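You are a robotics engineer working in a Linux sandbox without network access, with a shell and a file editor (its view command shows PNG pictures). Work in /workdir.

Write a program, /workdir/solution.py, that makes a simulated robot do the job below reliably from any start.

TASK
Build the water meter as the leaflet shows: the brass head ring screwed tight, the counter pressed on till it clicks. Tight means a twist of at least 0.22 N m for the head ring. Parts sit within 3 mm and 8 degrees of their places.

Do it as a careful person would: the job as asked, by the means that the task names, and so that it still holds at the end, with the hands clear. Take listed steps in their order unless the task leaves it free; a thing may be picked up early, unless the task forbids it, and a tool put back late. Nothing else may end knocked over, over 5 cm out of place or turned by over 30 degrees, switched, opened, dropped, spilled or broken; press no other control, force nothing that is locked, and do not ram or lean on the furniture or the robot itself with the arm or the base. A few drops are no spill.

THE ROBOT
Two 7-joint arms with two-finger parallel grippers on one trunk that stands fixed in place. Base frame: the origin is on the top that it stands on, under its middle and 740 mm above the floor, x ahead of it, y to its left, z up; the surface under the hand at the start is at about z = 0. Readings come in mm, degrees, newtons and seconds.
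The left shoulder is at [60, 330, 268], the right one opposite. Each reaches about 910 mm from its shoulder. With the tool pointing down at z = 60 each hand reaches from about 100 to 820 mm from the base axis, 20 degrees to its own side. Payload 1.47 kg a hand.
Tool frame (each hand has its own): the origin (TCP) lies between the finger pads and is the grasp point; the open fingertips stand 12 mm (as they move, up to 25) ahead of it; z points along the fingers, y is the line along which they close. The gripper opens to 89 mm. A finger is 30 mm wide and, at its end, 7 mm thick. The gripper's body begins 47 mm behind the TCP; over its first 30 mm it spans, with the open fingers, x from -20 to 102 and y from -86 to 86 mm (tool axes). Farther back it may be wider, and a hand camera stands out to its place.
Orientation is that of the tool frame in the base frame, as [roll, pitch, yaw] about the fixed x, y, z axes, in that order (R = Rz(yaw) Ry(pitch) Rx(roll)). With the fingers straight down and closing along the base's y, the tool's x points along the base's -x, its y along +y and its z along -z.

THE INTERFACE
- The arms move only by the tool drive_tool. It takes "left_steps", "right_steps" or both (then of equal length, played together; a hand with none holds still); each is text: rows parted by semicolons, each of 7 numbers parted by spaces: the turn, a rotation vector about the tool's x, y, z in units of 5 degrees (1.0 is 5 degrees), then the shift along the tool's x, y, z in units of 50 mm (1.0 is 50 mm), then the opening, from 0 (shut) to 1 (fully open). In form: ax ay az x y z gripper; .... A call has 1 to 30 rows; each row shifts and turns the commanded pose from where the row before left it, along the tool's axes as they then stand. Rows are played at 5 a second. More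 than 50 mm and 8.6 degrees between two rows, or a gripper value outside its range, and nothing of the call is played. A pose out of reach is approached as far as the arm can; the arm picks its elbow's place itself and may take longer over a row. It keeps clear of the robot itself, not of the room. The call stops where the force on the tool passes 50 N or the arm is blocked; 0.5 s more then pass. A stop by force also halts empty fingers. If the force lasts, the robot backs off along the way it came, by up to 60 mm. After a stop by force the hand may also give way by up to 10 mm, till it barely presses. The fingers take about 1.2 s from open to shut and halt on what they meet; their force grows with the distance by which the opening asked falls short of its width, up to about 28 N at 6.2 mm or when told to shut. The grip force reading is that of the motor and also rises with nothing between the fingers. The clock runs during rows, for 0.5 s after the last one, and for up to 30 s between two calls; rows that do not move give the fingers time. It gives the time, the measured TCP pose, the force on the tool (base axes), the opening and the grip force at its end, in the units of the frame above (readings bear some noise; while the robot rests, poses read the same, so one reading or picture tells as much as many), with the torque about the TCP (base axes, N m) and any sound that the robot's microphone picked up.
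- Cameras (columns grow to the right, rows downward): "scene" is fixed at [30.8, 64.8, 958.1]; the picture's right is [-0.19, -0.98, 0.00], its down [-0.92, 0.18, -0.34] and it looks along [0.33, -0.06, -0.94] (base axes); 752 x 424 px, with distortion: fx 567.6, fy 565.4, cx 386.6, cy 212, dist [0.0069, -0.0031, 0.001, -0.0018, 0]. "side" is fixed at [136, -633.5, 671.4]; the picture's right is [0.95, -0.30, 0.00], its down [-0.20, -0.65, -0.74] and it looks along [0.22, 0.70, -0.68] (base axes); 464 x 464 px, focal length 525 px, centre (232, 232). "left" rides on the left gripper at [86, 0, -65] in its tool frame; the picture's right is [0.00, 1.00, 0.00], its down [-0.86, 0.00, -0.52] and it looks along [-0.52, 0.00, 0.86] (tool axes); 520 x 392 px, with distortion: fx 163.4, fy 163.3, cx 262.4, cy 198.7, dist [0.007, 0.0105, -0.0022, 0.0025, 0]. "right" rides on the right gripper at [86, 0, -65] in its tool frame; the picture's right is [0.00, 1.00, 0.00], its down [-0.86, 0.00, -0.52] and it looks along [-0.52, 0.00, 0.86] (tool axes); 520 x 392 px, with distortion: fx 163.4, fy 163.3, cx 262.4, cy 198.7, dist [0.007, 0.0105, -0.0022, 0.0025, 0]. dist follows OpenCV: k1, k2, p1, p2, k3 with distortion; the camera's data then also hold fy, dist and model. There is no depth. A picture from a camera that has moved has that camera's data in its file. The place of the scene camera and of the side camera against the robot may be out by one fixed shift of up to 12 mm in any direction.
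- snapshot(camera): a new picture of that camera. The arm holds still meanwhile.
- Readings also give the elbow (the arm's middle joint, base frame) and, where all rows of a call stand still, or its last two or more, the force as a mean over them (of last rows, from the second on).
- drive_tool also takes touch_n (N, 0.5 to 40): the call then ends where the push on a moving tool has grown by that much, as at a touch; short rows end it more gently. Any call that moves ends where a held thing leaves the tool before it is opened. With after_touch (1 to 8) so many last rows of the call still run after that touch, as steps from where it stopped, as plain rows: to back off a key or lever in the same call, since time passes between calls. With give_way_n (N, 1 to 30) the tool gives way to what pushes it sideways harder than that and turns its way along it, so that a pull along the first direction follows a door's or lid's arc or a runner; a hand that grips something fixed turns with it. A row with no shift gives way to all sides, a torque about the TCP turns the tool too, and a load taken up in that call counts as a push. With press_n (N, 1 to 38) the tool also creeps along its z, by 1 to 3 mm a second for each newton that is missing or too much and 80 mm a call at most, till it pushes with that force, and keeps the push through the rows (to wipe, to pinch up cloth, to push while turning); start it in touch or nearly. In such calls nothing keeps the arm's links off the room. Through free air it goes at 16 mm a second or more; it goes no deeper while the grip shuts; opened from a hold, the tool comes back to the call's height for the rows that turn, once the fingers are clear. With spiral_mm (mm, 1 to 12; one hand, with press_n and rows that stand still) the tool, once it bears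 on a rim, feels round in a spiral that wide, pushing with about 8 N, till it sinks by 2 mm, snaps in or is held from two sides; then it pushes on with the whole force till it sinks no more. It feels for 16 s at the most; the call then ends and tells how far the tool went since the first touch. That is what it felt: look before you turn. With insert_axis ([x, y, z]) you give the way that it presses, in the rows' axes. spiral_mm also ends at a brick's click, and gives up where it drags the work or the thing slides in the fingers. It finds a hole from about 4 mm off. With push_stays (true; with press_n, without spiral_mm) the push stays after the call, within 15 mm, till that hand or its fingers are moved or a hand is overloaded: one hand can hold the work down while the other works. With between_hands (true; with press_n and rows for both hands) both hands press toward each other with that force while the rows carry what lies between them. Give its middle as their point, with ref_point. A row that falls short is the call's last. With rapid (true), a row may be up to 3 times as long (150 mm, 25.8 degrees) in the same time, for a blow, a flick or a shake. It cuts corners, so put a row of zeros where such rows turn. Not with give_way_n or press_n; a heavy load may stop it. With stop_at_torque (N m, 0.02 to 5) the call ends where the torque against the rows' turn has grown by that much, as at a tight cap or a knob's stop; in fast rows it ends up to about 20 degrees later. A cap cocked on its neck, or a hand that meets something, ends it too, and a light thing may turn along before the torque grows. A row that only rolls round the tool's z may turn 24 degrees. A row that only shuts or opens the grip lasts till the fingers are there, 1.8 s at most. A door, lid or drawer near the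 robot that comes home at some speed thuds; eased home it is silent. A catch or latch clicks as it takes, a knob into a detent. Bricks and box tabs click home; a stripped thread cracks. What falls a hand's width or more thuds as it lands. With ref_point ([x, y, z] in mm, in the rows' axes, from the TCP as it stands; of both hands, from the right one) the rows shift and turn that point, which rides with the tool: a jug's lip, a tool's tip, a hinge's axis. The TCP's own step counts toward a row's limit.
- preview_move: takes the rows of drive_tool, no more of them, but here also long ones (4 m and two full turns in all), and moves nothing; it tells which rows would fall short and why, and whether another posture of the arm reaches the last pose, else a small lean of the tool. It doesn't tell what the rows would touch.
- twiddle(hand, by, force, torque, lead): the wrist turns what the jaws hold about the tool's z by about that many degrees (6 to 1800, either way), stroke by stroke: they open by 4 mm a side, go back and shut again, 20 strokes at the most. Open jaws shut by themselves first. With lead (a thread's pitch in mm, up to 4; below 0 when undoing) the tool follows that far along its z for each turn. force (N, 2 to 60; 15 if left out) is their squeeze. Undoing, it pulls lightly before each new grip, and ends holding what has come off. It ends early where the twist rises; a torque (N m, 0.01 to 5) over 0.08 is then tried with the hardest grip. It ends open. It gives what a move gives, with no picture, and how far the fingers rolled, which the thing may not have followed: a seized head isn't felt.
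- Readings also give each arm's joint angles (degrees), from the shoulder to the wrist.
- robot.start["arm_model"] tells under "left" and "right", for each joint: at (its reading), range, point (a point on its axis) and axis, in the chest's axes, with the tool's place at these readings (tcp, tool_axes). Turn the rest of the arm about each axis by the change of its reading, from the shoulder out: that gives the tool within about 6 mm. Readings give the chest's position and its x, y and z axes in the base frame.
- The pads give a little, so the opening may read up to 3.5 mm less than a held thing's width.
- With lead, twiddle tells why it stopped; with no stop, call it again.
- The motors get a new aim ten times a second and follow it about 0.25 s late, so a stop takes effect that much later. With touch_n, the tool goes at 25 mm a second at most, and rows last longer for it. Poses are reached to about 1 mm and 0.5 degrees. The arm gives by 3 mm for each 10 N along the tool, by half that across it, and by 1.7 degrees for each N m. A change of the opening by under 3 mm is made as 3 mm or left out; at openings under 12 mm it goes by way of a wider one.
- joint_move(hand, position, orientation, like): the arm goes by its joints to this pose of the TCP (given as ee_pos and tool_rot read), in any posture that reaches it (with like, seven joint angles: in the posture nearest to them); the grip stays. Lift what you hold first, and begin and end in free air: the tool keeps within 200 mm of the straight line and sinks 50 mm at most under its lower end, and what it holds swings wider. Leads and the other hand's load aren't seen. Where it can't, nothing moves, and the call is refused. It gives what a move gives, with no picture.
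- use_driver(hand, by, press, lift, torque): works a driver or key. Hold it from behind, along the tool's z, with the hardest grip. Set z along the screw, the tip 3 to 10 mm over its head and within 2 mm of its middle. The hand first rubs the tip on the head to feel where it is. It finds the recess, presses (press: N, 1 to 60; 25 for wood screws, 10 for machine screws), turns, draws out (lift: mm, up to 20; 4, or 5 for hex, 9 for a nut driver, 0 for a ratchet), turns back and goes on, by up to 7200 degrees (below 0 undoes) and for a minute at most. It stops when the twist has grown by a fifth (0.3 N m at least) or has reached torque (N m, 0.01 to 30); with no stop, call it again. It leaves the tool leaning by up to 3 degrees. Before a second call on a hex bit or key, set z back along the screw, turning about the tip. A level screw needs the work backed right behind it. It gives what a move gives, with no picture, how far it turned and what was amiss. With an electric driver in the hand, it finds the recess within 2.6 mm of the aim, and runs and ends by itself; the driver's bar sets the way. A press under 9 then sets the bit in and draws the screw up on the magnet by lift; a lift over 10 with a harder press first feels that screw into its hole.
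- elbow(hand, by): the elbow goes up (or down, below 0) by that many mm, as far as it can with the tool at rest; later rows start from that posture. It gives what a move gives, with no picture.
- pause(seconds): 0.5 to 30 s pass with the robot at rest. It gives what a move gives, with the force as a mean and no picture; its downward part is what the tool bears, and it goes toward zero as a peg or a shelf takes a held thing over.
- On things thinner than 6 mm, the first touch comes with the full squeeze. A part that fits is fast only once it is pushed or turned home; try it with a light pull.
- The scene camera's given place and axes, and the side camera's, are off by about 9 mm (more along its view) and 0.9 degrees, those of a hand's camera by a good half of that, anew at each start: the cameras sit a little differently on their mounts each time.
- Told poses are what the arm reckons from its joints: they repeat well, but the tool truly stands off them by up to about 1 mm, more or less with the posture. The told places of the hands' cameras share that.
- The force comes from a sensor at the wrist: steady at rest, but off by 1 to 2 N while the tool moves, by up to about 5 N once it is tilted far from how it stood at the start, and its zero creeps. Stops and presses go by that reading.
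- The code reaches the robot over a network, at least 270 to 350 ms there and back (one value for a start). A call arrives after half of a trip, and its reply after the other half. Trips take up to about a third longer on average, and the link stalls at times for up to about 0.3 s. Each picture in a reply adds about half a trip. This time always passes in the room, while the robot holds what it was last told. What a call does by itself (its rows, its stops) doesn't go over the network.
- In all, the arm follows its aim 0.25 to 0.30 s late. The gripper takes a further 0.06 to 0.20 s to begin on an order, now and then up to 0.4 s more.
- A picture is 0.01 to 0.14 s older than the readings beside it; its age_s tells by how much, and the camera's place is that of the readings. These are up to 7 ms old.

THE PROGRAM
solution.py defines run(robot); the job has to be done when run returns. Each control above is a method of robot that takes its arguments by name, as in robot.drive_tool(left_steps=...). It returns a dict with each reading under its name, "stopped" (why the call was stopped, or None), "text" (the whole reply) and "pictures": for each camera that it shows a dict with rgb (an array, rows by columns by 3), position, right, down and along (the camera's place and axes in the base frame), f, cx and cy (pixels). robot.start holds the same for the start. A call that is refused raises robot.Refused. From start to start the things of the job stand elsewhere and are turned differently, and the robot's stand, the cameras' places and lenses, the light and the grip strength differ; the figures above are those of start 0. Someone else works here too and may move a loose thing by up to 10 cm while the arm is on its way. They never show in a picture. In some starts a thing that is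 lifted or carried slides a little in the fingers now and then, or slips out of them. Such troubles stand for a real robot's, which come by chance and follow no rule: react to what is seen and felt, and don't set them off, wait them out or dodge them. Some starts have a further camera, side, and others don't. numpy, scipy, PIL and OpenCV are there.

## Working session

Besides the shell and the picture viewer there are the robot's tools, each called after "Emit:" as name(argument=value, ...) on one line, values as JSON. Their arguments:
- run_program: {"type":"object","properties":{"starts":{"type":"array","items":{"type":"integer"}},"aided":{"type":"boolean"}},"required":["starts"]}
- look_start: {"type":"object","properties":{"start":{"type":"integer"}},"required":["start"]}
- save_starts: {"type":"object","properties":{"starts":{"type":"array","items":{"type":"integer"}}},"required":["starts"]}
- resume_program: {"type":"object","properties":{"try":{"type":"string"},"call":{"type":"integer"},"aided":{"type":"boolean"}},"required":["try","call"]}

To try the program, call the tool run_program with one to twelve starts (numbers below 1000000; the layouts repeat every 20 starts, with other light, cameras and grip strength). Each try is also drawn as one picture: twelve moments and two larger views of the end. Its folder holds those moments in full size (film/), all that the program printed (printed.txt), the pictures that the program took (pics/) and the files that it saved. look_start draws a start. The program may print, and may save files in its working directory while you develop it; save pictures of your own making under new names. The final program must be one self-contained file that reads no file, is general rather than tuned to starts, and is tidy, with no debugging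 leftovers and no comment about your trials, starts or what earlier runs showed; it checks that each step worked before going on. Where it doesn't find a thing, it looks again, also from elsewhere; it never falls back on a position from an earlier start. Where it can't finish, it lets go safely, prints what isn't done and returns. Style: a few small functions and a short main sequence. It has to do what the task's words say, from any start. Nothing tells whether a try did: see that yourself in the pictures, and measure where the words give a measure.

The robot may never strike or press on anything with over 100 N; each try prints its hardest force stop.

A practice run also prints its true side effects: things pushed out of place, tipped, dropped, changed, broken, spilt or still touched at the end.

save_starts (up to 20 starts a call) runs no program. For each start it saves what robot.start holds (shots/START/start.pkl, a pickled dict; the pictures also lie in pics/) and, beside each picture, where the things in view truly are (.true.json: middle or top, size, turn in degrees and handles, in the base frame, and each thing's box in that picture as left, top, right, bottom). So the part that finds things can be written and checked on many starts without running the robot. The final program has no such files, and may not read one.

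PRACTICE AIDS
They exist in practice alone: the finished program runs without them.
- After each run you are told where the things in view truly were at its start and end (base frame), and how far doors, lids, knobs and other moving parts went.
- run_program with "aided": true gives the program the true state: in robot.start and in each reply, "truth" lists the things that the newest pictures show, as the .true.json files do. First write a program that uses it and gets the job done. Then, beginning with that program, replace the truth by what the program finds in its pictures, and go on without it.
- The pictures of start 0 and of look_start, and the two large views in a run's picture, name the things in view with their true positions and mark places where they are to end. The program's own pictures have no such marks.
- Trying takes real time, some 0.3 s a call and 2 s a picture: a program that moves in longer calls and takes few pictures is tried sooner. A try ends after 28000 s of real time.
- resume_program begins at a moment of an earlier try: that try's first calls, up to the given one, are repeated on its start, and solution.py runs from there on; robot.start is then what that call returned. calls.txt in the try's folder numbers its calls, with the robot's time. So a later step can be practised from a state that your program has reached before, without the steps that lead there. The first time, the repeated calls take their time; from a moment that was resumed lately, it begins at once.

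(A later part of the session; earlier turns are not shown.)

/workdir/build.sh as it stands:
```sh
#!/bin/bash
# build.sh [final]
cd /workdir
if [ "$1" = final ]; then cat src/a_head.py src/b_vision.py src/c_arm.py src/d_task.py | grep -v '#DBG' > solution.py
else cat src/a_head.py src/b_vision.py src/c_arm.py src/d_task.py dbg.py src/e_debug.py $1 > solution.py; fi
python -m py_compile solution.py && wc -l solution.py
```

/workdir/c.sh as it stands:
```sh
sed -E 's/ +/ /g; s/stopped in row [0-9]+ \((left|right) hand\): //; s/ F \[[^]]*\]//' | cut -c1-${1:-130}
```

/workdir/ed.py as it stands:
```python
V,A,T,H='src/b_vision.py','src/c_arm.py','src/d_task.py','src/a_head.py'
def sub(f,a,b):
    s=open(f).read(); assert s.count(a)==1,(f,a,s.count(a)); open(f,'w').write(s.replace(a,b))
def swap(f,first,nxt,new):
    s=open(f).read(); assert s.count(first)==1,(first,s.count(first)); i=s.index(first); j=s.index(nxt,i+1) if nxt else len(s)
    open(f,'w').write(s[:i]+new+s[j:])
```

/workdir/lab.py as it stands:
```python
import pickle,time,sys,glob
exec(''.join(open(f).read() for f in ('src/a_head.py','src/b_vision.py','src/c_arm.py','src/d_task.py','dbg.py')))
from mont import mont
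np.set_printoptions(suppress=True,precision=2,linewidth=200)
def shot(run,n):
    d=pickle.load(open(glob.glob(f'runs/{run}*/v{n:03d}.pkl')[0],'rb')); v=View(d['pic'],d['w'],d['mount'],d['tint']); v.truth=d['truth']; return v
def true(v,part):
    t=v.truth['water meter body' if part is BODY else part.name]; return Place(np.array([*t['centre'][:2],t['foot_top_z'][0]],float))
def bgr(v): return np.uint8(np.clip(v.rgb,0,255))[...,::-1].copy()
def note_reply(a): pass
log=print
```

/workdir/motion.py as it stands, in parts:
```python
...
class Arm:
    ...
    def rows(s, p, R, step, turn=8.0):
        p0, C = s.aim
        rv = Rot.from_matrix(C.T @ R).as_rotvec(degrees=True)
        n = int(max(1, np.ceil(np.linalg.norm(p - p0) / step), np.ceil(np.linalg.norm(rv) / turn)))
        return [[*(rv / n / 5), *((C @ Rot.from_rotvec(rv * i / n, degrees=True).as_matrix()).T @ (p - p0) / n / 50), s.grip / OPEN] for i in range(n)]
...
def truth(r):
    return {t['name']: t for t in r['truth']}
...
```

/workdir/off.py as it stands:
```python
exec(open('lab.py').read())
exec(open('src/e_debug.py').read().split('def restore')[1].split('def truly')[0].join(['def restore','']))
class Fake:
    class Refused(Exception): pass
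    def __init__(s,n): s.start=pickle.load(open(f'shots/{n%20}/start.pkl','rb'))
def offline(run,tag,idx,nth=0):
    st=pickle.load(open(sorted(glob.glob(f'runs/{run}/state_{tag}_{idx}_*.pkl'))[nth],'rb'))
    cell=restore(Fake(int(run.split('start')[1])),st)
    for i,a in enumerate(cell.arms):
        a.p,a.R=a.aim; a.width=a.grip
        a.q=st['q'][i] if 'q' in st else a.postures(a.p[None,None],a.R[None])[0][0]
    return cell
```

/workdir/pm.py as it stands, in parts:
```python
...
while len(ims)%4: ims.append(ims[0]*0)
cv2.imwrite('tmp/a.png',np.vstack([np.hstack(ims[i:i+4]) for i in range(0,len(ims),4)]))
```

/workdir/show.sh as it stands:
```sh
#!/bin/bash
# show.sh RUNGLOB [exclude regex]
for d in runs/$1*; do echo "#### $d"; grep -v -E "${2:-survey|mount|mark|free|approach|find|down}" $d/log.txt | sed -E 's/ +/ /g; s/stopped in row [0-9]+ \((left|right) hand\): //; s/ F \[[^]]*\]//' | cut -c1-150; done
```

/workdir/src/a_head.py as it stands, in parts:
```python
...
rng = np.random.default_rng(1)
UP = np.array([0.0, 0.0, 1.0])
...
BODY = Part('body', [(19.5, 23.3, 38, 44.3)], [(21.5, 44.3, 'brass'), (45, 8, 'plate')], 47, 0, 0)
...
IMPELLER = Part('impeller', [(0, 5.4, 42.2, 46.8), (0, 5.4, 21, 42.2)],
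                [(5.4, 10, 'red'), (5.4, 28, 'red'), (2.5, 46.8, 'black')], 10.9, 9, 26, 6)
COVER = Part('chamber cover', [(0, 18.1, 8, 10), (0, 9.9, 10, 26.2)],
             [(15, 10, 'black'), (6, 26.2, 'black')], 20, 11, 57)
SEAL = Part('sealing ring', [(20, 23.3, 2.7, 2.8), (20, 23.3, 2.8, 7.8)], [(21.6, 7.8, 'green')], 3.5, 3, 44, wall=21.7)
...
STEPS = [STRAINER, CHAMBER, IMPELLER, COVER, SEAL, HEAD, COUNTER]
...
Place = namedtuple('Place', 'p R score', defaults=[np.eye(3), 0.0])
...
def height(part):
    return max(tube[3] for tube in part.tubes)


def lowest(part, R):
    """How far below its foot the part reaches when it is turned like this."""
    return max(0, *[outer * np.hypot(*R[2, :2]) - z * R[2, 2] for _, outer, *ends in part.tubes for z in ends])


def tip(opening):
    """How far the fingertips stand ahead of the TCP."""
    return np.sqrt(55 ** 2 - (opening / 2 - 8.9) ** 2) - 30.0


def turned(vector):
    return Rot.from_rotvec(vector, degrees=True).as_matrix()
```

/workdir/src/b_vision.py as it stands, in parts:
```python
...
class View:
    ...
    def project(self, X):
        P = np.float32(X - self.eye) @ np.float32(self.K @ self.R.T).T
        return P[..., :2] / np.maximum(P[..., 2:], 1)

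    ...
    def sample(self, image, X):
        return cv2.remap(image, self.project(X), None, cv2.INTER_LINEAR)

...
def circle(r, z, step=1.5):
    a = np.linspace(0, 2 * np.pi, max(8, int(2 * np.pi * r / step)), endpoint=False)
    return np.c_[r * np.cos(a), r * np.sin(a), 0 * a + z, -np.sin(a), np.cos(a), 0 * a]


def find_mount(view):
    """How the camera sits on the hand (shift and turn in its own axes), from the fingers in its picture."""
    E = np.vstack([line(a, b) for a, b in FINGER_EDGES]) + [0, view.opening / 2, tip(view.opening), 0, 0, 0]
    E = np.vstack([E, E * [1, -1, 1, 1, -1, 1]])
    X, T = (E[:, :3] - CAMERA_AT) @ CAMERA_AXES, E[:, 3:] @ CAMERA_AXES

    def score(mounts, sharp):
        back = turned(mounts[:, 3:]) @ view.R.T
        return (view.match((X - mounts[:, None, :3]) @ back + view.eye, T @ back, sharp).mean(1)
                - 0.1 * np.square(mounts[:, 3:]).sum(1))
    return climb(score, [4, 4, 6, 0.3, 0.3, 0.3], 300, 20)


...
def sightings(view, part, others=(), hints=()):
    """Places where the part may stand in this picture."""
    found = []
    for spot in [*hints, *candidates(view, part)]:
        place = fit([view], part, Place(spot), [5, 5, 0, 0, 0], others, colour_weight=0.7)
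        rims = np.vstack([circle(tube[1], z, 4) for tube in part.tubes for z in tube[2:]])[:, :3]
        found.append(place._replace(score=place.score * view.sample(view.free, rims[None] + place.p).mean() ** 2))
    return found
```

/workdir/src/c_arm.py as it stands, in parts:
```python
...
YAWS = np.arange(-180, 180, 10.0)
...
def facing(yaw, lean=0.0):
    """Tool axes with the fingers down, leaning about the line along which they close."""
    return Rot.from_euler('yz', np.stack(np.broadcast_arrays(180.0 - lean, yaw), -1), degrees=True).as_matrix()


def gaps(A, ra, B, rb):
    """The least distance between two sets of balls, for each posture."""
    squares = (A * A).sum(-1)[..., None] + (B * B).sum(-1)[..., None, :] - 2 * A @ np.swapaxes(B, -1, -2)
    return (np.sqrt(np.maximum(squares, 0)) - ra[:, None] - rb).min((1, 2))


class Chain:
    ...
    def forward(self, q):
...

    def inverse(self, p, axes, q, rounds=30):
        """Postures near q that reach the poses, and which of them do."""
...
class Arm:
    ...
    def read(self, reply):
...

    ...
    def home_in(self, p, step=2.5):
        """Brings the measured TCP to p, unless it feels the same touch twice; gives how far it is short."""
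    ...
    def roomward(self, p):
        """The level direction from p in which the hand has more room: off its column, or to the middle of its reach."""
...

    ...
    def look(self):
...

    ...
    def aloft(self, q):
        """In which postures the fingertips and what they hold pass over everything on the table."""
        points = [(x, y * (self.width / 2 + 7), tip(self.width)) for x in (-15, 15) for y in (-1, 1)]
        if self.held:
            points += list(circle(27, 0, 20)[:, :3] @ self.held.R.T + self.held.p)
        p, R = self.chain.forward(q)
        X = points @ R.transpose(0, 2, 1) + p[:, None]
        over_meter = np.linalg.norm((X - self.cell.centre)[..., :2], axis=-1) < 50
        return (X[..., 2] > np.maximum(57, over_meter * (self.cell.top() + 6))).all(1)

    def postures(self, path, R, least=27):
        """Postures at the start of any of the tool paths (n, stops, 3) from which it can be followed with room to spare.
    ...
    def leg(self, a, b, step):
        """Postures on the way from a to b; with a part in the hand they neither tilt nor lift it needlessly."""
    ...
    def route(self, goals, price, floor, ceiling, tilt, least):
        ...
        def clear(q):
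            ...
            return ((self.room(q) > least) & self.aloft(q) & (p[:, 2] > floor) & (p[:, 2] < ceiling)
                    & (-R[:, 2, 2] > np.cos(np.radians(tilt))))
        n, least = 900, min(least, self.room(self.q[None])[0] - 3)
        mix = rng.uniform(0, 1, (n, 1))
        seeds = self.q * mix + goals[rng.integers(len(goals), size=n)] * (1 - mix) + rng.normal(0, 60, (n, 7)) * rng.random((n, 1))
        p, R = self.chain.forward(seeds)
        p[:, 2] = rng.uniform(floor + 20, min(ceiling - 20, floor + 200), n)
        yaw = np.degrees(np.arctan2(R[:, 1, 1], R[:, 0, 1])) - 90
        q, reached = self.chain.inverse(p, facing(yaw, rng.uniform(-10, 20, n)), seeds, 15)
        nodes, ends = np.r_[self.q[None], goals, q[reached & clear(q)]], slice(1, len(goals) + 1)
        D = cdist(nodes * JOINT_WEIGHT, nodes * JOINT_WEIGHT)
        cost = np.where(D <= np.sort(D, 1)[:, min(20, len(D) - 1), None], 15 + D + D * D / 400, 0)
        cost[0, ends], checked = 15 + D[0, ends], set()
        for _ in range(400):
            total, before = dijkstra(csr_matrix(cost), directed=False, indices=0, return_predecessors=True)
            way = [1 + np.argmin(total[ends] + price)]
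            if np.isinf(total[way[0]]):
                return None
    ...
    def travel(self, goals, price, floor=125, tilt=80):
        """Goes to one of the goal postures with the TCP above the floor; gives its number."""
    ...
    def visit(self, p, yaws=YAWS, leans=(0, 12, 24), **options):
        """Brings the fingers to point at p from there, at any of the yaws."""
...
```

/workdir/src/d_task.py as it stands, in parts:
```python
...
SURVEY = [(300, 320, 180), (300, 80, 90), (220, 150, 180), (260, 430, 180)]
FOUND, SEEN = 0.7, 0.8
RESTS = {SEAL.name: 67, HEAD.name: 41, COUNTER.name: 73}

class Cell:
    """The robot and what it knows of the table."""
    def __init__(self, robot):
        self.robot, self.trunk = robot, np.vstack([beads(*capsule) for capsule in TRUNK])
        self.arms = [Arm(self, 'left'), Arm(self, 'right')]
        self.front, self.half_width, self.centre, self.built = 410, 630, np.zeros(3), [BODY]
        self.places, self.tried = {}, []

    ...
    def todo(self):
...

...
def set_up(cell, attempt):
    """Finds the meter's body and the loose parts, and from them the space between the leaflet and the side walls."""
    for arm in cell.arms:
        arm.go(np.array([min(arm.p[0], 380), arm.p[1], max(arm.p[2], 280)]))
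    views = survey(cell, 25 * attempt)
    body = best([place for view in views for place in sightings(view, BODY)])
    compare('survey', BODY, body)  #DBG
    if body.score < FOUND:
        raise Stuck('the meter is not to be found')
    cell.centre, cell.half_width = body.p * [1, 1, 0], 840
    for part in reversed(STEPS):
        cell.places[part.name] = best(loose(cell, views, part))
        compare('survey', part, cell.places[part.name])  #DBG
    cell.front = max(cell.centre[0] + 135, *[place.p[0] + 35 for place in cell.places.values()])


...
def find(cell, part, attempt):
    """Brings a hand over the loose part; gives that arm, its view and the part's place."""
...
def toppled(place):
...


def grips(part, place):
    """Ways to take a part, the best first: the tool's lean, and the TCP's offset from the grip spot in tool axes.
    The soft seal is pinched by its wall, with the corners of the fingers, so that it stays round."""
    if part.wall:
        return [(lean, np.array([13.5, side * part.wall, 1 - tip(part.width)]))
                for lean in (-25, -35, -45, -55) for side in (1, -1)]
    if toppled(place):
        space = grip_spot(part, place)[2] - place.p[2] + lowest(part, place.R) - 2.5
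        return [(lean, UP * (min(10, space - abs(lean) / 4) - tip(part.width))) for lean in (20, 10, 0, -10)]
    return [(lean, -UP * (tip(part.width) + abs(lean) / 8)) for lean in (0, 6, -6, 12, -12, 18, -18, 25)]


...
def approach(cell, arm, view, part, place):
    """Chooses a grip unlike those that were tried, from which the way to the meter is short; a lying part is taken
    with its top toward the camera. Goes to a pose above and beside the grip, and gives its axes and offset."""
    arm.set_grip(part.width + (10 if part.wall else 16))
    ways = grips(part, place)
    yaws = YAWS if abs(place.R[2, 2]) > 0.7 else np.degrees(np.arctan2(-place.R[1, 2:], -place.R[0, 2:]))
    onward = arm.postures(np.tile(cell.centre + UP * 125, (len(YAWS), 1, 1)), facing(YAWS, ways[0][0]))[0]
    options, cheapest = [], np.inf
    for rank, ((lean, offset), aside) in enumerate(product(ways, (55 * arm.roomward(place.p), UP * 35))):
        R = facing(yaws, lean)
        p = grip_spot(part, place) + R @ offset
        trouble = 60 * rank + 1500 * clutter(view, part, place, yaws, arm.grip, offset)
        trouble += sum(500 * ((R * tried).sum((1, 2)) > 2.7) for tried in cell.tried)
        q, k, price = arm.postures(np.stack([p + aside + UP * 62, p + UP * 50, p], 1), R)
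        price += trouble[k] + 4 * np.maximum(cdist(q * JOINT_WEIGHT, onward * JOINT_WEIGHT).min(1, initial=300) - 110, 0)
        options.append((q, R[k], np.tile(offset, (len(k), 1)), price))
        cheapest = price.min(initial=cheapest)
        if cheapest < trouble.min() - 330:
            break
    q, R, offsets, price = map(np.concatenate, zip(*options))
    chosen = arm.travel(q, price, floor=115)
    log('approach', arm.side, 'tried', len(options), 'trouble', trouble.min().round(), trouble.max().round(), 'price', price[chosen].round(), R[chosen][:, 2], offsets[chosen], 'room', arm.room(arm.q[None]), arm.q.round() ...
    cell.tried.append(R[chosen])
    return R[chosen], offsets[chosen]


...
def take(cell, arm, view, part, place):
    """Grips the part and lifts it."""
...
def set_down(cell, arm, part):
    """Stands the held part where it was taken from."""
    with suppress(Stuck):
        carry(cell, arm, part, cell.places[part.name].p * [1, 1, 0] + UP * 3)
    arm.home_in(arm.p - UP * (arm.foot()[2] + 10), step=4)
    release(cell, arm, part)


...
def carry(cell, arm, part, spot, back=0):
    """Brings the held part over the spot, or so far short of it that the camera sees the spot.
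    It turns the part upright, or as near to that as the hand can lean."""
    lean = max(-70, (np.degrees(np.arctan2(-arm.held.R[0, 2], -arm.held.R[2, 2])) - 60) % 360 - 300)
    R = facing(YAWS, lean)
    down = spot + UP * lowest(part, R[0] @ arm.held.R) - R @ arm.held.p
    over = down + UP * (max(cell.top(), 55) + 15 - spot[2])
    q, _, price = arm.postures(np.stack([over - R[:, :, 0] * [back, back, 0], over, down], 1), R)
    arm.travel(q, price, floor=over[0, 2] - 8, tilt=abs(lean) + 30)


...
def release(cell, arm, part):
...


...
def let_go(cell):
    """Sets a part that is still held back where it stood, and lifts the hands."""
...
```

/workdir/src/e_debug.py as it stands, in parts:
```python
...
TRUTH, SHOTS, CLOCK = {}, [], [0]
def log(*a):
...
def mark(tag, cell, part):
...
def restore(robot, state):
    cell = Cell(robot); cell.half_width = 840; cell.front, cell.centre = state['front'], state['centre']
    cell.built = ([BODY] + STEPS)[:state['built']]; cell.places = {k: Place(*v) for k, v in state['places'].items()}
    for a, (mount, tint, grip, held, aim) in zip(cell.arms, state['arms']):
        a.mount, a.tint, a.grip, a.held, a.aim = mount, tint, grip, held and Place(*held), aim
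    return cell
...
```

```bash
cd /workdir; cat > e1.py <<'E'
from ed import *
sub(A,"""        q, reached = self.chain.inverse(p, facing(yaw, rng.uniform(-10, 20, n)), seeds, 15)
""","""        leans = [lean_of(R[2]) for R in self.chain.forward(np.r_[self.q[None], goals])[1]]
        spare = 0 if self.held else 15
        q, reached = self.chain.inverse(p, facing(yaw, rng.uniform(min(leans) - spare, max(leans) + spare, n)), seeds, 15)
""")
sub(A,'''def gaps(A''','''def lean_of(up):
    """The lean at which this direction in the tool's frame points upward."""
    return (np.degrees(np.arctan2(-up[0], -up[2])) - 90) % 360 - 270


def gaps(A''')
sub(T,"    lean = max(-70, (np.degrees(np.arctan2(-arm.held.R[0, 2], -arm.held.R[2, 2])) - 60) % 360 - 300)\n","    lean = max(-70, lean_of(arm.held.R[:, 2]))\n")
sub(A,"""            points += list(circle(27, 0, 20)[:, :3] @ self.held.R.T + self.held.p)
""","""            points += list(rims(self.cell.todo()[0]) @ self.held.R.T + self.held.p)
""")
sub(V,'''def find_mount(view):''','''def rims(part):
    """Points all round a part."""
    return np.vstack([circle(outer, z, 6) for _, outer, *ends in part.tubes for z in ends])[:, :3]


def find_mount(view):''')
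sub(V,"""        rims = np.vstack([circle(tube[1], z, 4) for tube in part.tubes for z in tube[2:]])[:, :3]
        found.append(place._replace(score=place.score * view.sample(view.free, rims[None] + place.p).mean() ** 2))
""","""        shown = view.sample(view.free, rims(part)[None] @ place.R.T + place.p).mean()
        found.append(place._replace(score=place.score * shown ** 2))
""")
E
python e1.py; cat > ud.py <<'E'
exec(open('off.py').read())
for run,idx in (('066_start4',3),('066_start4',5),('066_start4',6),('066_start4',0),('061_start25',1),('061_start25',6),('058_start7',2)):
    cell=offline(run,'grip',idx); part=STEPS[idx]; place=cell.places[part.name]; arm=min(cell.arms,key=lambda a:np.linalg.norm(a.p-place.p)); cell.built=[BODY]; cell.todo=lambda:[part]
    for tilt in (-90,180):
        R=facing(np.degrees(np.arctan2(arm.R[1,1],arm.R[0,1]))-90,20); p=place.p*[1,1,0]+UP*105
        q=arm.chain.inverse(p[None],R[None],arm.q[None])[0][0]; arm.q=q; arm.p,arm.R=p,R; arm.aim=(p,R)
        Rp=turned([0,-160+tilt,0]); arm.held=Place(np.array([0,0,20])-Rp[:,2]*17,Rp); arm.width=part.width
        arm.rise=lambda *a,**k:None
        def follow(way):
            Q=np.vstack([arm.leg(a,b,5) for a,b in zip(way,way[1:])]); p,R=arm.chain.forward(Q)
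            print(run,idx,tilt,len(way),'z',p[:,2].max().round(),'d',np.linalg.norm(np.diff(p,axis=0),axis=1).sum().round(),'lean',lean_of(R[-1,2]).round(),end=' '); return True
        arm.follow=follow; t=time.time()
        try: carry(cell,arm,part,place.p*[1,1,0]+UP*3)
        except Stuck as e: print(run,idx,tilt,e,end=' ')
        print(round(time.time()-t,1))
E
python ud.py
```

```text
066_start4 3 -90 a place is out of reach 0.3
066_start4 3 180 5 z 190.0 d 764.0 lean -70.0 0.4
066_start4 5 -90 5 z 198.0 d 909.0 lean -70.0 0.7
066_start4 5 180 4 z 155.0 d 857.0 lean -70.0 0.8
066_start4 6 -90 5 z 142.0 d 1405.0 lean -70.0 1.3
066_start4 6 180 7 z 192.0 d 1127.0 lean -70.0 1.5
066_start4 0 -90 2 z 127.0 d 134.0 lean -70.0 0.5
066_start4 0 180 2 z 128.0 d 125.0 lean -70.0 0.4
061_start25 1 -90 2 z 104.0 d 51.0 lean -70.0 0.4
061_start25 1 180 8 z 200.0 d 891.0 lean -70.0 0.9
061_start25 6 -90 4 z 130.0 d 868.0 lean -70.0 0.9
061_start25 6 180 5 z 187.0 d 772.0 lean -70.0 0.9
058_start7 2 -90 5 z 188.0 d 814.0 lean -70.0 1.3
058_start7 2 180 a place is out of reach 0.2
```

```bash
cd /workdir; cat > e1.py <<'E'
from ed import *
sub(T,"    lean = max(-70, lean_of(arm.held.R[:, 2]))\n","    lean = max(FLATTEST, lean_of(arm.held.R[:, 2]))\n")
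sub(T,"FOUND, SEEN = 0.7, 0.8\n","FOUND, SEEN, FLATTEST = 0.7, 0.8, -62\n")
sub(T,"for lean in (20, 10, 0, -10)]","for lean in (25, 15, 5, -5)]")
sub(T,"""    onward = arm.postures(np.tile(cell.centre + UP * 125, (len(YAWS), 1, 1)), facing(YAWS, ways[0][0]))[0]
""","""    spot, lean = (place.p + UP * 15, FLATTEST) if toppled(place) else (cell.centre + UP * 125, ways[0][0])
    onward = arm.postures(np.tile(spot, (len(YAWS), 1, 1)), facing(YAWS, lean))[0]
""")
sub(T,'''    """Stands the held part where it was taken from."""
    with suppress(Stuck):
        carry(cell, arm, part, cell.places[part.name].p * [1, 1, 0] + UP * 3)
''','''    """Stands the held part where it was taken from, or else where it stood at first."""
    for place in (cell.places[part.name], cell.homes[part.name]):
        with suppress(Stuck):
            carry(cell, arm, part, place.p * [1, 1, 0] + UP * 3)
            cell.places[part.name] = place
            break
''')
sub(T,"self.places, self.tried = {}, []","self.places, self.homes, self.tried = {}, {}, []")
sub(T,"""    cell.front = max(""","""    cell.homes = dict(cell.places)
    cell.front = max(""")
sub('src/e_debug.py',"    for a, (mount","    cell.homes = dict(cell.places)\n    for a, (mount")
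E
python e1.py; cat > x5.py <<'E'
# scene maker: tips each part over, inverts it, and rights it again; takes pictures (uses truth)
real_measure, real_grips = measure, grips
def round_look(cell, arm, part, tag, yaw, poses=((0, 135, 0), (120, 135, 30), (240, 100, 0), (60, 200, 90))):
    t = None
    for dy, z, off in poses:
        c = cell.places[part.name].p * [1, 1, 0] + arm.roomward(cell.places[part.name].p) * off
        with suppress(Stuck):
            arm.visit(c + UP * z, [yaw + dy + d for d in (-60, -30, -15, 0, 15, 30, 60)], floor=min(z, 125))
        view = arm.look(); t = TRUTH.get(part.name) or t
        log('SCENE', len(SHOTS), part.name, tag, round(yaw), t and (t['centre'], t['tilt'], t['yaw']))
    R = Rot.from_euler('yz', [t['tilt'], yaw], degrees=True).as_matrix()
    cell.places[part.name] = Place(np.array(t['centre']) - R[:, 2] * height(part) / 2, R, 1)
    return view
def tip_over(cell, arm, part, lean_to=-62):
    R = facing(YAWS, lean_to); spot = cell.places[part.name].p * [1, 1, 0] + UP * 3
    mid = arm.held.p + arm.held.R[:, 2] * height(part) / 2
    down = spot + UP * lowest(part, R[0] @ arm.held.R) - R @ arm.held.p * [0, 0, 1] - R @ mid * [1, 1, 0]
    q, _, price = arm.postures(np.stack([down + UP * 67, down], 1), R)
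    arm.travel(q, price, floor=down[0, 2] + 59, tilt=100)
    arm.home_in(arm.p - UP * 90, step=4)
    a = arm.R @ arm.held.R[:, 2]
    release(cell, arm, part)
    return np.degrees(np.arctan2(a[1], a[0]))
def fat(part):
    return part._replace(width=24.8 if part.vanes else 2 * max(t[1] for t in part.tubes), depth=height(part) - 19)
def run(robot):
    global measure, grips
    cell = Cell(robot); set_up(cell, 0)
    for part in STEPS:
        if part is SEAL: continue
        cell.todo = lambda: [part]
        try:
            measure = real_measure
            grips = lambda part, place: [(lean, -UP * (tip(part.width) + abs(lean) / 8)) for lean in (25, 18)]
            for k in range(3):
                with suppress(Stuck):
                    arm, view, place = find(cell, part, 0); cell.tried.clear()
                    take(cell, arm, view, part, place); break
                let_go(cell)
            grips = real_grips
            yaw = tip_over(cell, arm, part)
            view = round_look(cell, arm, part, 'lying', yaw)
            mark('lying', cell, part)
            measure = lambda cell, views, part, place: place
            pl = cell.places[part.name]; flip = Place(pl.p + pl.R[:, 2] * height(part), pl.R @ turned([0, 180, 0]), 1)
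            if part not in (IMPELLER, COVER):
                cell.tried.clear(); take(cell, arm, view, fat(part), flip); set_down(cell, arm, fat(part))
                view = round_look(cell, arm, part, 'inverted', yaw)
                mark('inverted', cell, part)
        except Stuck as e:
            log('STUCK', e); let_go(cell)
E
./build.sh x5.py
```

```text
1200 solution.py
```

Emit:
run_program(starts=[0,7], aided=true)

```text
start 0: the program crashed; ended at 180 s after 101 calls; force stops 0; side effects: none; picture: runs/067_start0/film.png
truly, at the start (base frame, mm): water meter body middle [340.0, -20.0, 22.0], turned -6.0 degrees; strainer basket middle [168.0, 192.0, 17.0], turned -122.0 degrees; measuring chamber middle [401.0, 205.0, 26.0], turned 39.0 degrees; impeller middle [259.0, 354.0, 24.0], turned 165.0 degrees; chamber cover middle [359.0, 323.0, 18.0], turned 143.0 degrees; sealing ring middle [150.0, -196.0, 4.0], turned -16.0 degrees; head ring middle [335.0, -249.0, 22.0], turned -118.0 degrees; counter middle [327.0, -329.0, 17.0], turned 171.0 degrees; meter insert tray middle [320.0, 220.0, 6.0], turned -90.0 degrees; water meter leaflet middle [607.0, 82.0, 133.0], turned -87.0 degrees; meter head tray middle [362.0, -283.0, 6.0], turned -97.0 degrees
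truly, at the end (base frame, mm): water meter body middle [340.0, -20.0, 22.0], turned -6.0 degrees; strainer basket middle [168.0, 193.0, 18.0], turned 122.0 degrees; measuring chamber middle [401.0, 205.0, 26.0], turned 39.0 degrees; impeller middle [259.0, 354.0, 24.0], turned 165.0 degrees; chamber cover middle [359.0, 323.0, 18.0], turned 143.0 degrees; sealing ring middle [150.0, -196.0, 4.0], turned -16.0 degrees; head ring middle [335.0, -249.0, 22.0], turned -118.0 degrees; counter middle [327.0, -329.0, 17.0], turned 171.0 degrees; meter insert tray middle [320.0, 220.0, 6.0], turned -90.0 degrees; meter head tray middle [362.0, -283.0, 6.0], turned -97.0 degrees
Traceback (most recent call last):
  File "solution.py", line 1196, in run
    cell.tried.clear(); take(cell, arm, view, fat(part), flip); set_down(cell, arm, fat(part))
                        ~~~~^^^^^^^^^^^^^^^^^^^^^^^^^^^^^^^^^^
  File "solution.py", line 819, in take
    mark('grip', cell, part)  #DBG
    ~~~~^^^^^^^^^^^^^^^^^^^^
  File "solution.py", line 1134, in mark
    pickle.dump(state, open(f'state_{tag}_{STEPS.index(part)}_{CLOCK[0]:.0f}.pkl', 'wb'))
                                           ~~~~~~~~~~~^^^^^^
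ValueError: Part(name='strainer basket', tubes=[(16.2, 18.4, 1.5, 33.3)], colours=[(18.5, 14, 'slots'), (18.5, 22, 'slots'), (17.4, 33.3, 'white')], width=36.8, depth=14.299999999999997, seat=20, vanes=0, wall=0) is not in list

start 7: the program crashed; ended at 201 s after 116 calls; force stops 0; side effects: none; picture: runs/067_start7/film.png
truly, at the start (base frame, mm): water meter body middle [237.0, -16.0, 22.0], turned -165.0 degrees; strainer basket middle [66.0, 159.0, 17.0], turned 66.0 degrees; measuring chamber middle [409.0, 270.0, 26.0], turned 180.0 degrees; impeller middle [135.0, 155.0, 24.0], turned -84.0 degrees; chamber cover middle [421.0, 189.0, 18.0], turned 83.0 degrees; sealing ring middle [238.0, -233.0, 9.0], turned -108.0 degrees; head ring middle [397.0, -273.0, 22.0], turned -100.0 degrees; counter middle [345.0, -377.0, 17.0], turned -166.0 degrees; meter insert tray middle [330.0, 209.0, 6.0], turned -86.0 degrees; water meter leaflet middle [601.0, 75.0, 133.0], turned -93.0 degrees; meter head tray middle [323.0, -285.0, 6.0], turned -73.0 degrees
truly, at the end (base frame, mm): water meter body middle [237.0, -16.0, 22.0], turned -165.0 degrees; strainer basket middle [66.0, 161.0, 18.0], turned 99.0 degrees; measuring chamber middle [409.0, 270.0, 26.0], turned 180.0 degrees; impeller middle [135.0, 155.0, 24.0], turned -84.0 degrees; chamber cover middle [421.0, 189.0, 18.0], turned 83.0 degrees; sealing ring middle [238.0, -233.0, 9.0], turned -108.0 degrees; head ring middle [397.0, -273.0, 22.0], turned -100.0 degrees; counter middle [345.0, -377.0, 17.0], turned -166.0 degrees; meter insert tray middle [330.0, 209.0, 6.0], turned -86.0 degrees; meter head tray middle [323.0, -285.0, 6.0], turned -73.0 degrees
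Traceback (most recent call last):
  File "solution.py", line 1196, in run
    cell.tried.clear(); take(cell, arm, view, fat(part), flip); set_down(cell, arm, fat(part))
                        ~~~~^^^^^^^^^^^^^^^^^^^^^^^^^^^^^^^^^^
  File "solution.py", line 819, in take
    mark('grip', cell, part)  #DBG
    ~~~~^^^^^^^^^^^^^^^^^^^^
  File "solution.py", line 1134, in mark
    pickle.dump(state, open(f'state_{tag}_{STEPS.index(part)}_{CLOCK[0]:.0f}.pkl', 'wb'))
                                           ~~~~~~~~~~~^^^^^^
ValueError: Part(name='strainer basket', tubes=[(16.2, 18.4, 1.5, 33.3)], colours=[(18.5, 14, 'slots'), (18.5, 22, 'slots'), (17.4, 33.3, 'white')], width=36.8, depth=14.299999999999997, seat=20, vanes=0, wall=0) is not in list
```

```bash
cd /workdir; sed -i 's/{STEPS.index(part)}/{[p.name for p in STEPS].index(part.name)}/' src/e_debug.py; ./build.sh x5.py
```

```text
1200 solution.py
```

Emit:
run_program(starts=[0,7], aided=true)

```text
start 0: the program ran to its end; ended at 922 s after 564 calls; force stops 0; side effects: none; picture: runs/068_start0/film.png
truly, at the start (base frame, mm): water meter body middle [340.0, -20.0, 22.0], turned -6.0 degrees; strainer basket middle [168.0, 192.0, 17.0], turned -122.0 degrees; measuring chamber middle [401.0, 205.0, 26.0], turned 39.0 degrees; impeller middle [259.0, 354.0, 24.0], turned 165.0 degrees; chamber cover middle [359.0, 323.0, 18.0], turned 143.0 degrees; sealing ring middle [150.0, -196.0, 4.0], turned -16.0 degrees; head ring middle [335.0, -249.0, 22.0], turned -118.0 degrees; counter middle [327.0, -329.0, 17.0], turned 171.0 degrees; meter insert tray middle [320.0, 220.0, 6.0], turned -90.0 degrees; water meter leaflet middle [607.0, 82.0, 133.0], turned -87.0 degrees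; meter head tray middle [362.0, -283.0, 6.0], turned -97.0 degrees
truly, at the end (base frame, mm): water meter body middle [340.0, -20.0, 22.0], turned -6.0 degrees; strainer basket middle [153.0, 187.0, 17.0], turned 126.0 degrees; measuring chamber middle [408.0, 219.0, 29.0], turned -12.0 degrees; impeller middle [259.0, 352.0, 15.0], turned -155.0 degrees; chamber cover middle [354.0, 326.0, 21.0], turned -172.0 degrees; sealing ring middle [150.0, -196.0, 4.0], turned -16.0 degrees; head ring middle [335.0, -269.0, 22.0], turned -113.0 degrees; counter middle [321.0, -318.0, 17.0], turned -7.0 degrees; meter head tray middle [362.0, -283.0, 6.0], turned -97.0 degrees; meter insert tray middle [320.0, 220.0, 6.0], turned -90.0 degrees; water meter leaflet middle [607.0, 82.0, 133.0], turned -87.0 degrees

start 7: the program ran to its end; ended at 929 s after 577 calls; force stops 0; side effects: none; picture: runs/068_start7/film.png
truly, at the start (base frame, mm): water meter body middle [237.0, -16.0, 22.0], turned -165.0 degrees; strainer basket middle [66.0, 159.0, 17.0], turned 66.0 degrees; measuring chamber middle [409.0, 270.0, 26.0], turned 180.0 degrees; impeller middle [135.0, 155.0, 24.0], turned -84.0 degrees; chamber cover middle [421.0, 189.0, 18.0], turned 83.0 degrees; sealing ring middle [238.0, -233.0, 9.0], turned -108.0 degrees; head ring middle [397.0, -273.0, 22.0], turned -100.0 degrees; counter middle [345.0, -377.0, 17.0], turned -166.0 degrees; meter insert tray middle [330.0, 209.0, 6.0], turned -86.0 degrees; water meter leaflet middle [601.0, 75.0, 133.0], turned -93.0 degrees; meter head tray middle [323.0, -285.0, 6.0], turned -73.0 degrees
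truly, at the end (base frame, mm): water meter body middle [237.0, -16.0, 22.0], turned -165.0 degrees; strainer basket middle [84.0, 160.0, 17.0], turned -65.0 degrees; measuring chamber middle [415.0, 251.0, 29.0], turned -135.0 degrees; impeller middle [139.0, 154.0, 10.0], turned 81.0 degrees; chamber cover middle [418.0, 174.0, 19.0], turned 91.0 degrees; sealing ring middle [238.0, -233.0, 9.0], turned -108.0 degrees; head ring middle [409.0, -283.0, 25.0], turned 91.0 degrees; counter middle [383.0, -328.0, 27.0], turned 79.0 degrees; meter head tray middle [324.0, -285.0, 6.0], turned -73.0 degrees; meter insert tray middle [329.0, 208.0, 6.0], turned -86.0 degrees
```

```bash
cd /workdir; ./show.sh 068 "survey|mount|mark|free|find|level|posture" | sed -E 's/trouble.*price/pr/; s/room.*//' | cut -c1-130 | awk '/SCENE/{k=$3 $4 $5; if (k==p) next; p=k} {print}'; grep -c posture runs/068*/log.txt
```

```text
#### runs/068_start0
approach left tried 1 pr -233.0 [-0.37 0.21 -0.91] [ -0. -0. -27.33] 
down [ 0.4 -0.3 -0.1]
 * 118.6 left [200.4 198.8 31.6] w 36.9 "touch
 * 121.3 left [200.3 198.8 30.9] w 36.9 "touch
 * 123.9 left [200.3 198.8 30.9] w 36.9 "touch
 true release ([169.0, 193.0, 18.0], [-1.0, 38.0], 90) tcp [200.3 198.8 30.9] w 36.9 26.1
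SCENE 5 strainer basket lying 10 ([169.0, 191.0, 18.0], 90, 100.0)
approach left tried 1 pr -203.0 [ 0.42 0.07 -0.91] [ -0. -0. -14.52] 
down [ 0.3 -0.1 -0.1]
 * 214.5 left [160.5 195. 26.4] w 36.3 "touch
 * 217.0 left [161.8 194.7 26.4] w 36.3 "touch
 true release ([152.0, 187.0, 17.0], [0.0, 35.0], 177) tcp [161.8 194.8 26.4] w 36.3 27.8
SCENE 12 strainer basket inverted 10 ([153.0, 187.0, 17.0], 180, 126.0)
approach left tried 1 pr -261.0 [ 0.4 -0.14 -0.91] [ -0. -0. -27.75] 
down [-0.2 -0. 0.5]
 * 316.8 left [375.9 176.2 34.3] w 31.3 "touch
 * 319.4 left [375.9 176. 33.8] w 31.3 "touch
 * 322.0 left [375.8 176.2 33.8] w 31.3 "touch
 true release ([400.0, 205.0, 21.0], [-1.0, 42.0], 90) tcp [375.8 176.2 33.8] w 31.3 28.3
SCENE 20 measuring chamber lying -130 ([400.0, 205.0, 21.0], 90, -40.0)
approach left tried 3 pr 456.0 [-0.17 -0.2 -0.97] [ -0. -0. -15.58] 
 * 368.5 left [401.9 205.5 36.3] w 46.8 "touch
 * 371.2 left [401.5 206.1 36.5] w 47.1 "touch
down [ 0.1 -0.6 0.5]
 * 393.4 left [408.7 210.5 43.5] w 30.7 "touch
 * 395.9 left [408. 212.1 43.6] w 30.7 "touch
 true release ([416.0, 226.0, 34.0], [10.0, 58.0], 169) tcp [408. 212.3 43.6] w 30.7 27.5
SCENE 27 measuring chamber inverted -130 ([408.0, 219.0, 29.0], 165, -12.0)
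approach left tried 1 pr 134.0 [-0.4 -0.14 -0.91] [ -0. -0. -28.02] 
down [-0.1 0.2 0.3]
 * 477.4 left [266. 313.9 29.9] w 10.8 "touch
 * 480.0 left [265.8 314.1 29.9] w 10.8 "touch
 true release ([259.0, 352.0, 16.0], [-1.0, 34.0], 87) tcp [265.7 314.2 29.9] w 10.8 27.7
SCENE 35 impeller lying -80 ([259.0, 352.0, 15.0], 81, -155.0)
approach left tried 1 pr 648.0 [ 0.21 0.37 -0.91] [ -0. -0. -28.11] 
down [ 0.1 -0.4 -0.5]
 * 558.9 left [357.1 348.7 36.9] w 19.5 "touch
 * 561.5 left [357. 349.2 35.9] w 19.5 "touch
 * 564.1 left [357.1 349.4 35.9] w 19.5 "touch
 true release ([357.0, 323.0, 23.0], [2.0, 43.0], 91) tcp [357.1 349.3 35.9] w 19.5 27.7
SCENE 43 chamber cover lying 90 ([354.0, 326.0, 21.0], 104, -172.0)
approach right tried 1 pr 5.0 [-0.4 -0.14 -0.91] [ -0. -0. -24.9] 
down [-0.2 0.1 0.1]
 * 646.8 right [ 330.3 -229.4 42.6] w 54.2 "touch
 * 649.5 right [ 329.7 -229.1 41.5] w 54.2 "touch
 * 652.1 right [ 329.6 -229.1 41.5] w 54.2 "touch
 true release ([333.0, -249.0, 32.0], [-6.0, 71.0], 90) tcp [ 329.6 -229.1 41.5] w 54.2 26.4
SCENE 51 head ring lying 100 ([332.0, -250.0, 33.0], 90, -171.0)
approach right tried 2 pr 77.0 [-0.07 0.42 -0.91] [ -0. -0. -11.8] 
down [-0.1 0.4 0.4]
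 * 726.6 right [ 333.9 -257.9 31.2] w 53.9 "touch
 * 729.2 right [ 333.1 -257.7 30.1] w 53.9 "touch
 * 731.9 right [ 333. -257.6 30.1] w 53.9 "touch
 true release ([335.0, -269.0, 22.0], [5.0, 39.0], 180) tcp [ 333.1 -257.7 30.1] w 53.9 27.9
SCENE 58 head ring inverted 100 ([335.0, -269.0, 22.0], 180, -113.0)
approach right tried 1 pr -42.0 [ 0. 0.42 -0.91] [ -0. -0. -26.67] 
down [ 0. -0.2 -0.3]
 * 814.1 right [ 330.7 -352.6 40. ] w 42.5 "touch
 * 816.7 right [ 330.7 -352.6 39.8] w 42.5 "touch
 true release ([326.0, -328.0, 27.0], [1.0, 52.0], 88) tcp [ 330.7 -352.6 39.8] w 42.5 26.9
SCENE 66 counter lying -80 ([323.0, -329.0, 27.0], 90, 10.0)
approach right tried 1 pr 473.0 [ 0.07 -0.42 -0.91] [ -0. -0. -13.54] 
down [ 0.4 0.4 -0.3]
 * 892.6 right [ 319.3 -328.9 31.9] w 42.8 "touch
 * 895.2 right [ 319.2 -328.9 31.9] w 42.8 "touch
 true release ([321.0, -317.0, 18.0], [5.0, 31.0], 177) tcp [ 319.2 -328.9 31.9] w 42.8 26.8
SCENE 73 counter inverted -80 ([321.0, -318.0, 17.0], 180, -7.0)
#### runs/068_start7
approach left tried 1 pr -114.0 [ 0.4 0.14 -0.91] [ -0. -0. -27.33] 
down [-0.7 -0.4 -0.2]
 * 130.3 left [ 34. 152.7 32.3] w 35.5 "touch
 * 132.9 left [ 33.9 152.7 32.1] w 35.5 "touch
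 true release ([67.0, 159.0, 20.0], [-7.0, 46.0], 91) tcp [ 33.9 152.7 32.1] w 35.5 28.2
SCENE 5 strainer basket lying -170 ([66.0, 158.0, 18.0], 90, -80.0)
approach left tried 2 pr 147.0 [-0.42 -0.07 -0.91] [ -0. -0. -14.52] 
down [ 0.6 -0.2 -0.1]
 * 265.1 left [ 72.2 164.4 27.3] w 36.5 "touch
 * 267.7 left [ 72.2 164.5 27.4] w 36.5 "touch
 true release ([84.0, 160.0, 17.0], [0.0, 35.0], 178) tcp [ 72.1 164.5 27.3] w 36.5 28.0
SCENE 12 strainer basket inverted -170 ([84.0, 160.0, 17.0], 180, -65.0)
approach left tried 1 pr 91.0 [-0.07 0.42 -0.91] [ -0. -0. -27.75] 
down [-0.5 -0. 0.1]
 * 360.0 left [389.5 303.1 33.7] w 30.4 "touch
 * 362.7 left [390.1 303.4 32.5] w 30.4 "touch
 * 365.2 left [389.4 303.4 32.6] w 30.4 "touch
 * 367.8 left [389.4 303.7 32.6] w 30.4 "touch
 true release ([409.0, 270.0, 20.0], [2.0, 39.0], 90) tcp [389.4 303.6 32.6] w 30.4 27.4
SCENE 20 measuring chamber lying 120 ([409.0, 269.0, 20.0], 90, -151.0)
approach left tried 4 pr 990.0 [-0.13 0.22 -0.97] [ -0. -0. -15.58] 
down [ 0.1 0.1 -0.4]
 * 435.3 left [414.9 259.2 40.6] w 30.1 "touch
 * 437.9 left [414.8 259.3 40.6] w 30.1 "touch
 true release ([422.0, 247.0, 33.0], [10.0, 56.0], 173) tcp [414.8 259.2 40.6] w 30.1 27.4
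SCENE 27 measuring chamber inverted 120 ([415.0, 251.0, 29.0], 165, -135.0)
approach left tried 1 pr 229.0 [-0.21 -0.37 -0.91] [ -0. -0. -28.02] 
down [0.2 0.3 0.7]
 * 525.0 left [170.6 135.1 24.8] w 10.9 "touch
 * 527.5 left [170.6 135.1 24.8] w 10.9 "touch
 true release ([136.0, 155.0, 12.0], [-5.0, 29.0], 88) tcp [170.6 135.1 24.8] w 10.9 28.0
SCENE 35 impeller lying -30 ([139.0, 154.0, 10.0], 103, 81.0)
approach left tried 1 pr 705.0 [ 0. 0.42 -0.91] [ -0. -0. -28.11] 
down [ 0.1 0.5 -0.3]
 * 611.8 left [411.2 162.6 36.5] w 20.0 "touch
 * 614.4 left [411.1 162.3 36.3] w 20.0 "touch
 true release ([420.0, 188.0, 25.0], [4.0, 45.0], 92) tcp [411. 162.3 36.3] w 20.0 27.9
SCENE 43 chamber cover lying -110 ([418.0, 174.0, 19.0], 116, 91.0)
approach right tried 1 pr 77.0 [ 0.42 0.07 -0.91] [ -0. -0. -24.9] 
down [-0.3 -0.2 -0.4]
 * 706.0 right [ 382.7 -260.6 44.5] w 54.7 "touch
 * 708.7 right [ 382.8 -260.7 44. ] w 54.7 "touch
 * 711.2 right [ 382.7 -260.8 44. ] w 54.7 "touch
 true release ([397.0, -273.0, 33.0], [-3.0, 68.0], 90) tcp [ 382.7 -260.9 44. ] w 54.7 27.6
SCENE 51 head ring lying 140 ([397.0, -272.0, 33.0], 90, 50.0)
approach right tried 5 pr 848.0 [-0.07 0.06 -1. ] [ -0. -0. -11.8] 
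down [-0.3 -0.3 0.3]
 * 788.2 right [ 407.5 -280.5 43.4] w 54.4 "touch
 * 790.7 right [ 407.1 -280.8 43.4] w 54.4 "touch
 true release ([416.0, -286.0, 37.0], [8.0, 66.0], 157) tcp [ 407.2 -280.9 43.4] w 54.4 27.2
SCENE 58 head ring inverted 140 ([409.0, -283.0, 25.0], 172, 91.0)
approach right tried 1 pr 10.0 [-0.21 0.37 -0.91] [ -0. -0. -26.67] 
down [0.2 0.2 0.3]
 * 872.1 right [ 344.3 -403.6 38. ] w 42.9 "touch
 * 874.8 right [ 344.3 -403.7 37.9] w 42.9 "touch
 true release ([344.0, -377.0, 26.0], [-1.0, 53.0], 88) tcp [ 344.3 -403.6 37.9] w 42.9 27.5
SCENE 66 counter lying -90 ([341.0, -378.0, 27.0], 90, 0.0)
approach right tried 1 pr 337.0 [-0. -0.42 -0.91] [ -0. -0. -13.54] 
down [-0.4 0.1 0.5]
STUCK the counter slipped out
runs/068_start0/log.txt:18
runs/068_start7/log.txt:32
```

```bash
cd /workdir; cat > ue.py <<'E'
exec(open('lab.py').read())
def crop(v,c,half=70,size=212,gamma=.7):
    im=(255*(np.clip(v.rgb,0,255)/255)**gamma).astype(np.uint8)[...,::-1]
    half=int(half*130/np.linalg.norm(v.eye-c)*1.0)+15
    c=np.clip(v.project(np.array(c,float)),0,[1039,783]).astype(int)
    im=cv2.copyMakeBorder(im,half,half,half,half,0)[c[1]:c[1]+2*half,c[0]:c[0]+2*half]
    return cv2.resize(im,(size,size),interpolation=cv2.INTER_CUBIC)
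run=sys.argv[1]; rows=[]
for part,ns in zip([p for p in STEPS if p is not SEAL],eval(sys.argv[2])):
    row=[]
    for n in ns:
        v=shot(run,n); t=v.truth[part.name]; im=crop(v,np.array(t['centre'])); cv2.putText(im,f"{n} t{t['tilt']}",(2,14),0,.5,(0,255,255),1); row.append(im)
    rows.append(np.hstack(row))
cv2.imwrite('tmp/a.png',np.vstack(rows))
E
python ue.py 068_start0 "[(1,6,7,9,12,14),(16,21,22,24,27,29),(31,35,36,37,38,34),(39,43,44,45,46,42),(47,52,53,55,58,60),(62,67,68,70,73,75)]"
```

```text
(no output)
```

View /workdir/tmp/a.png

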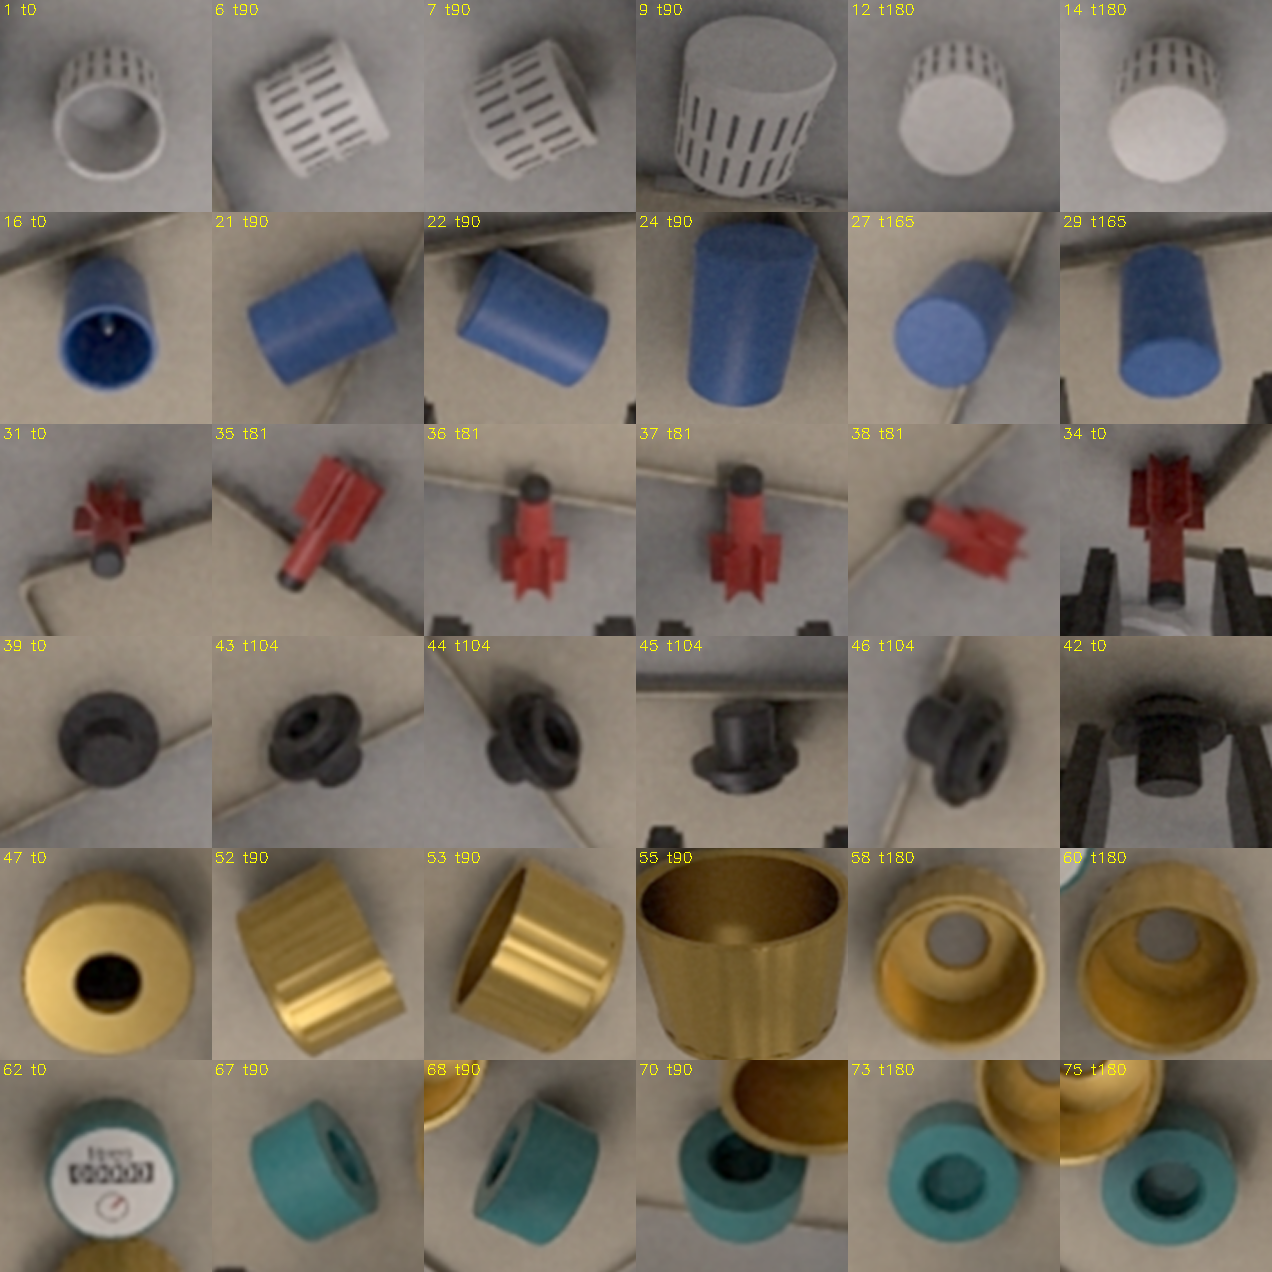

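```bash
cd /workdir; grep -h -A5 "sealing ring slipped" runs/0*/log.txt | grep -E "find|seated" | ./c.sh 110; cat > uf.py <<'E'
exec(open('ue.py').read().split('run=sys')[0])
ims=[]
for run,n in (('061_start25',27),('061_start25',28),('061_start25',34),('061_start25',35),('061_start23',28),('061_start23',29),('061_start23',30),('061_start25',36)):
    v=shot(run,n); t=v.truth[SEAL.name]; ims.append(crop(v,np.array(t['centre']),half=65,size=320))
print(t)
cv2.imwrite('tmp/a.png',np.vstack([np.hstack(ims[:4]),np.hstack(ims[4:])]))
E
python uf.py
```

```text
v030 seated sealing r q 0.05 p [289.6 8.4 42. ] t 0 err [ 48.6 327.4 36.9] tt 0
v031 find sealing r q 2.37 p [ 240.1 -317.9 5.4] t 0 err [-0.9 1.1 0.3] tt 0
v030 seated sealing r q 0.06 p [192.4 -70.5 42.6] t 0 err [-17.6 215.5 37.5] tt 0
v031 find sealing r q 2.48 p [ 209.2 -286.6 7.4] t 0 err [-0.8 -0.6 2.3] tt 0
v030 seated sealing r q 0.05 p [265.9 -72.5 41.4] t 0 err [ 92.9 246.5 36.3] tt 0
v031 find sealing r q 2.39 p [ 171.6 -318.5 3.9] t 0 err [-1.4 0.5 -1.2] tt 0
{'name': 'sealing ring', 'centre': [266.0, -73.0, 48.0], 'size': [47.0, 47.0, 8.0], 'yaw': -4.0, 'tilt': 0, 'foot_top_z': [44.0, 52.0]}
```

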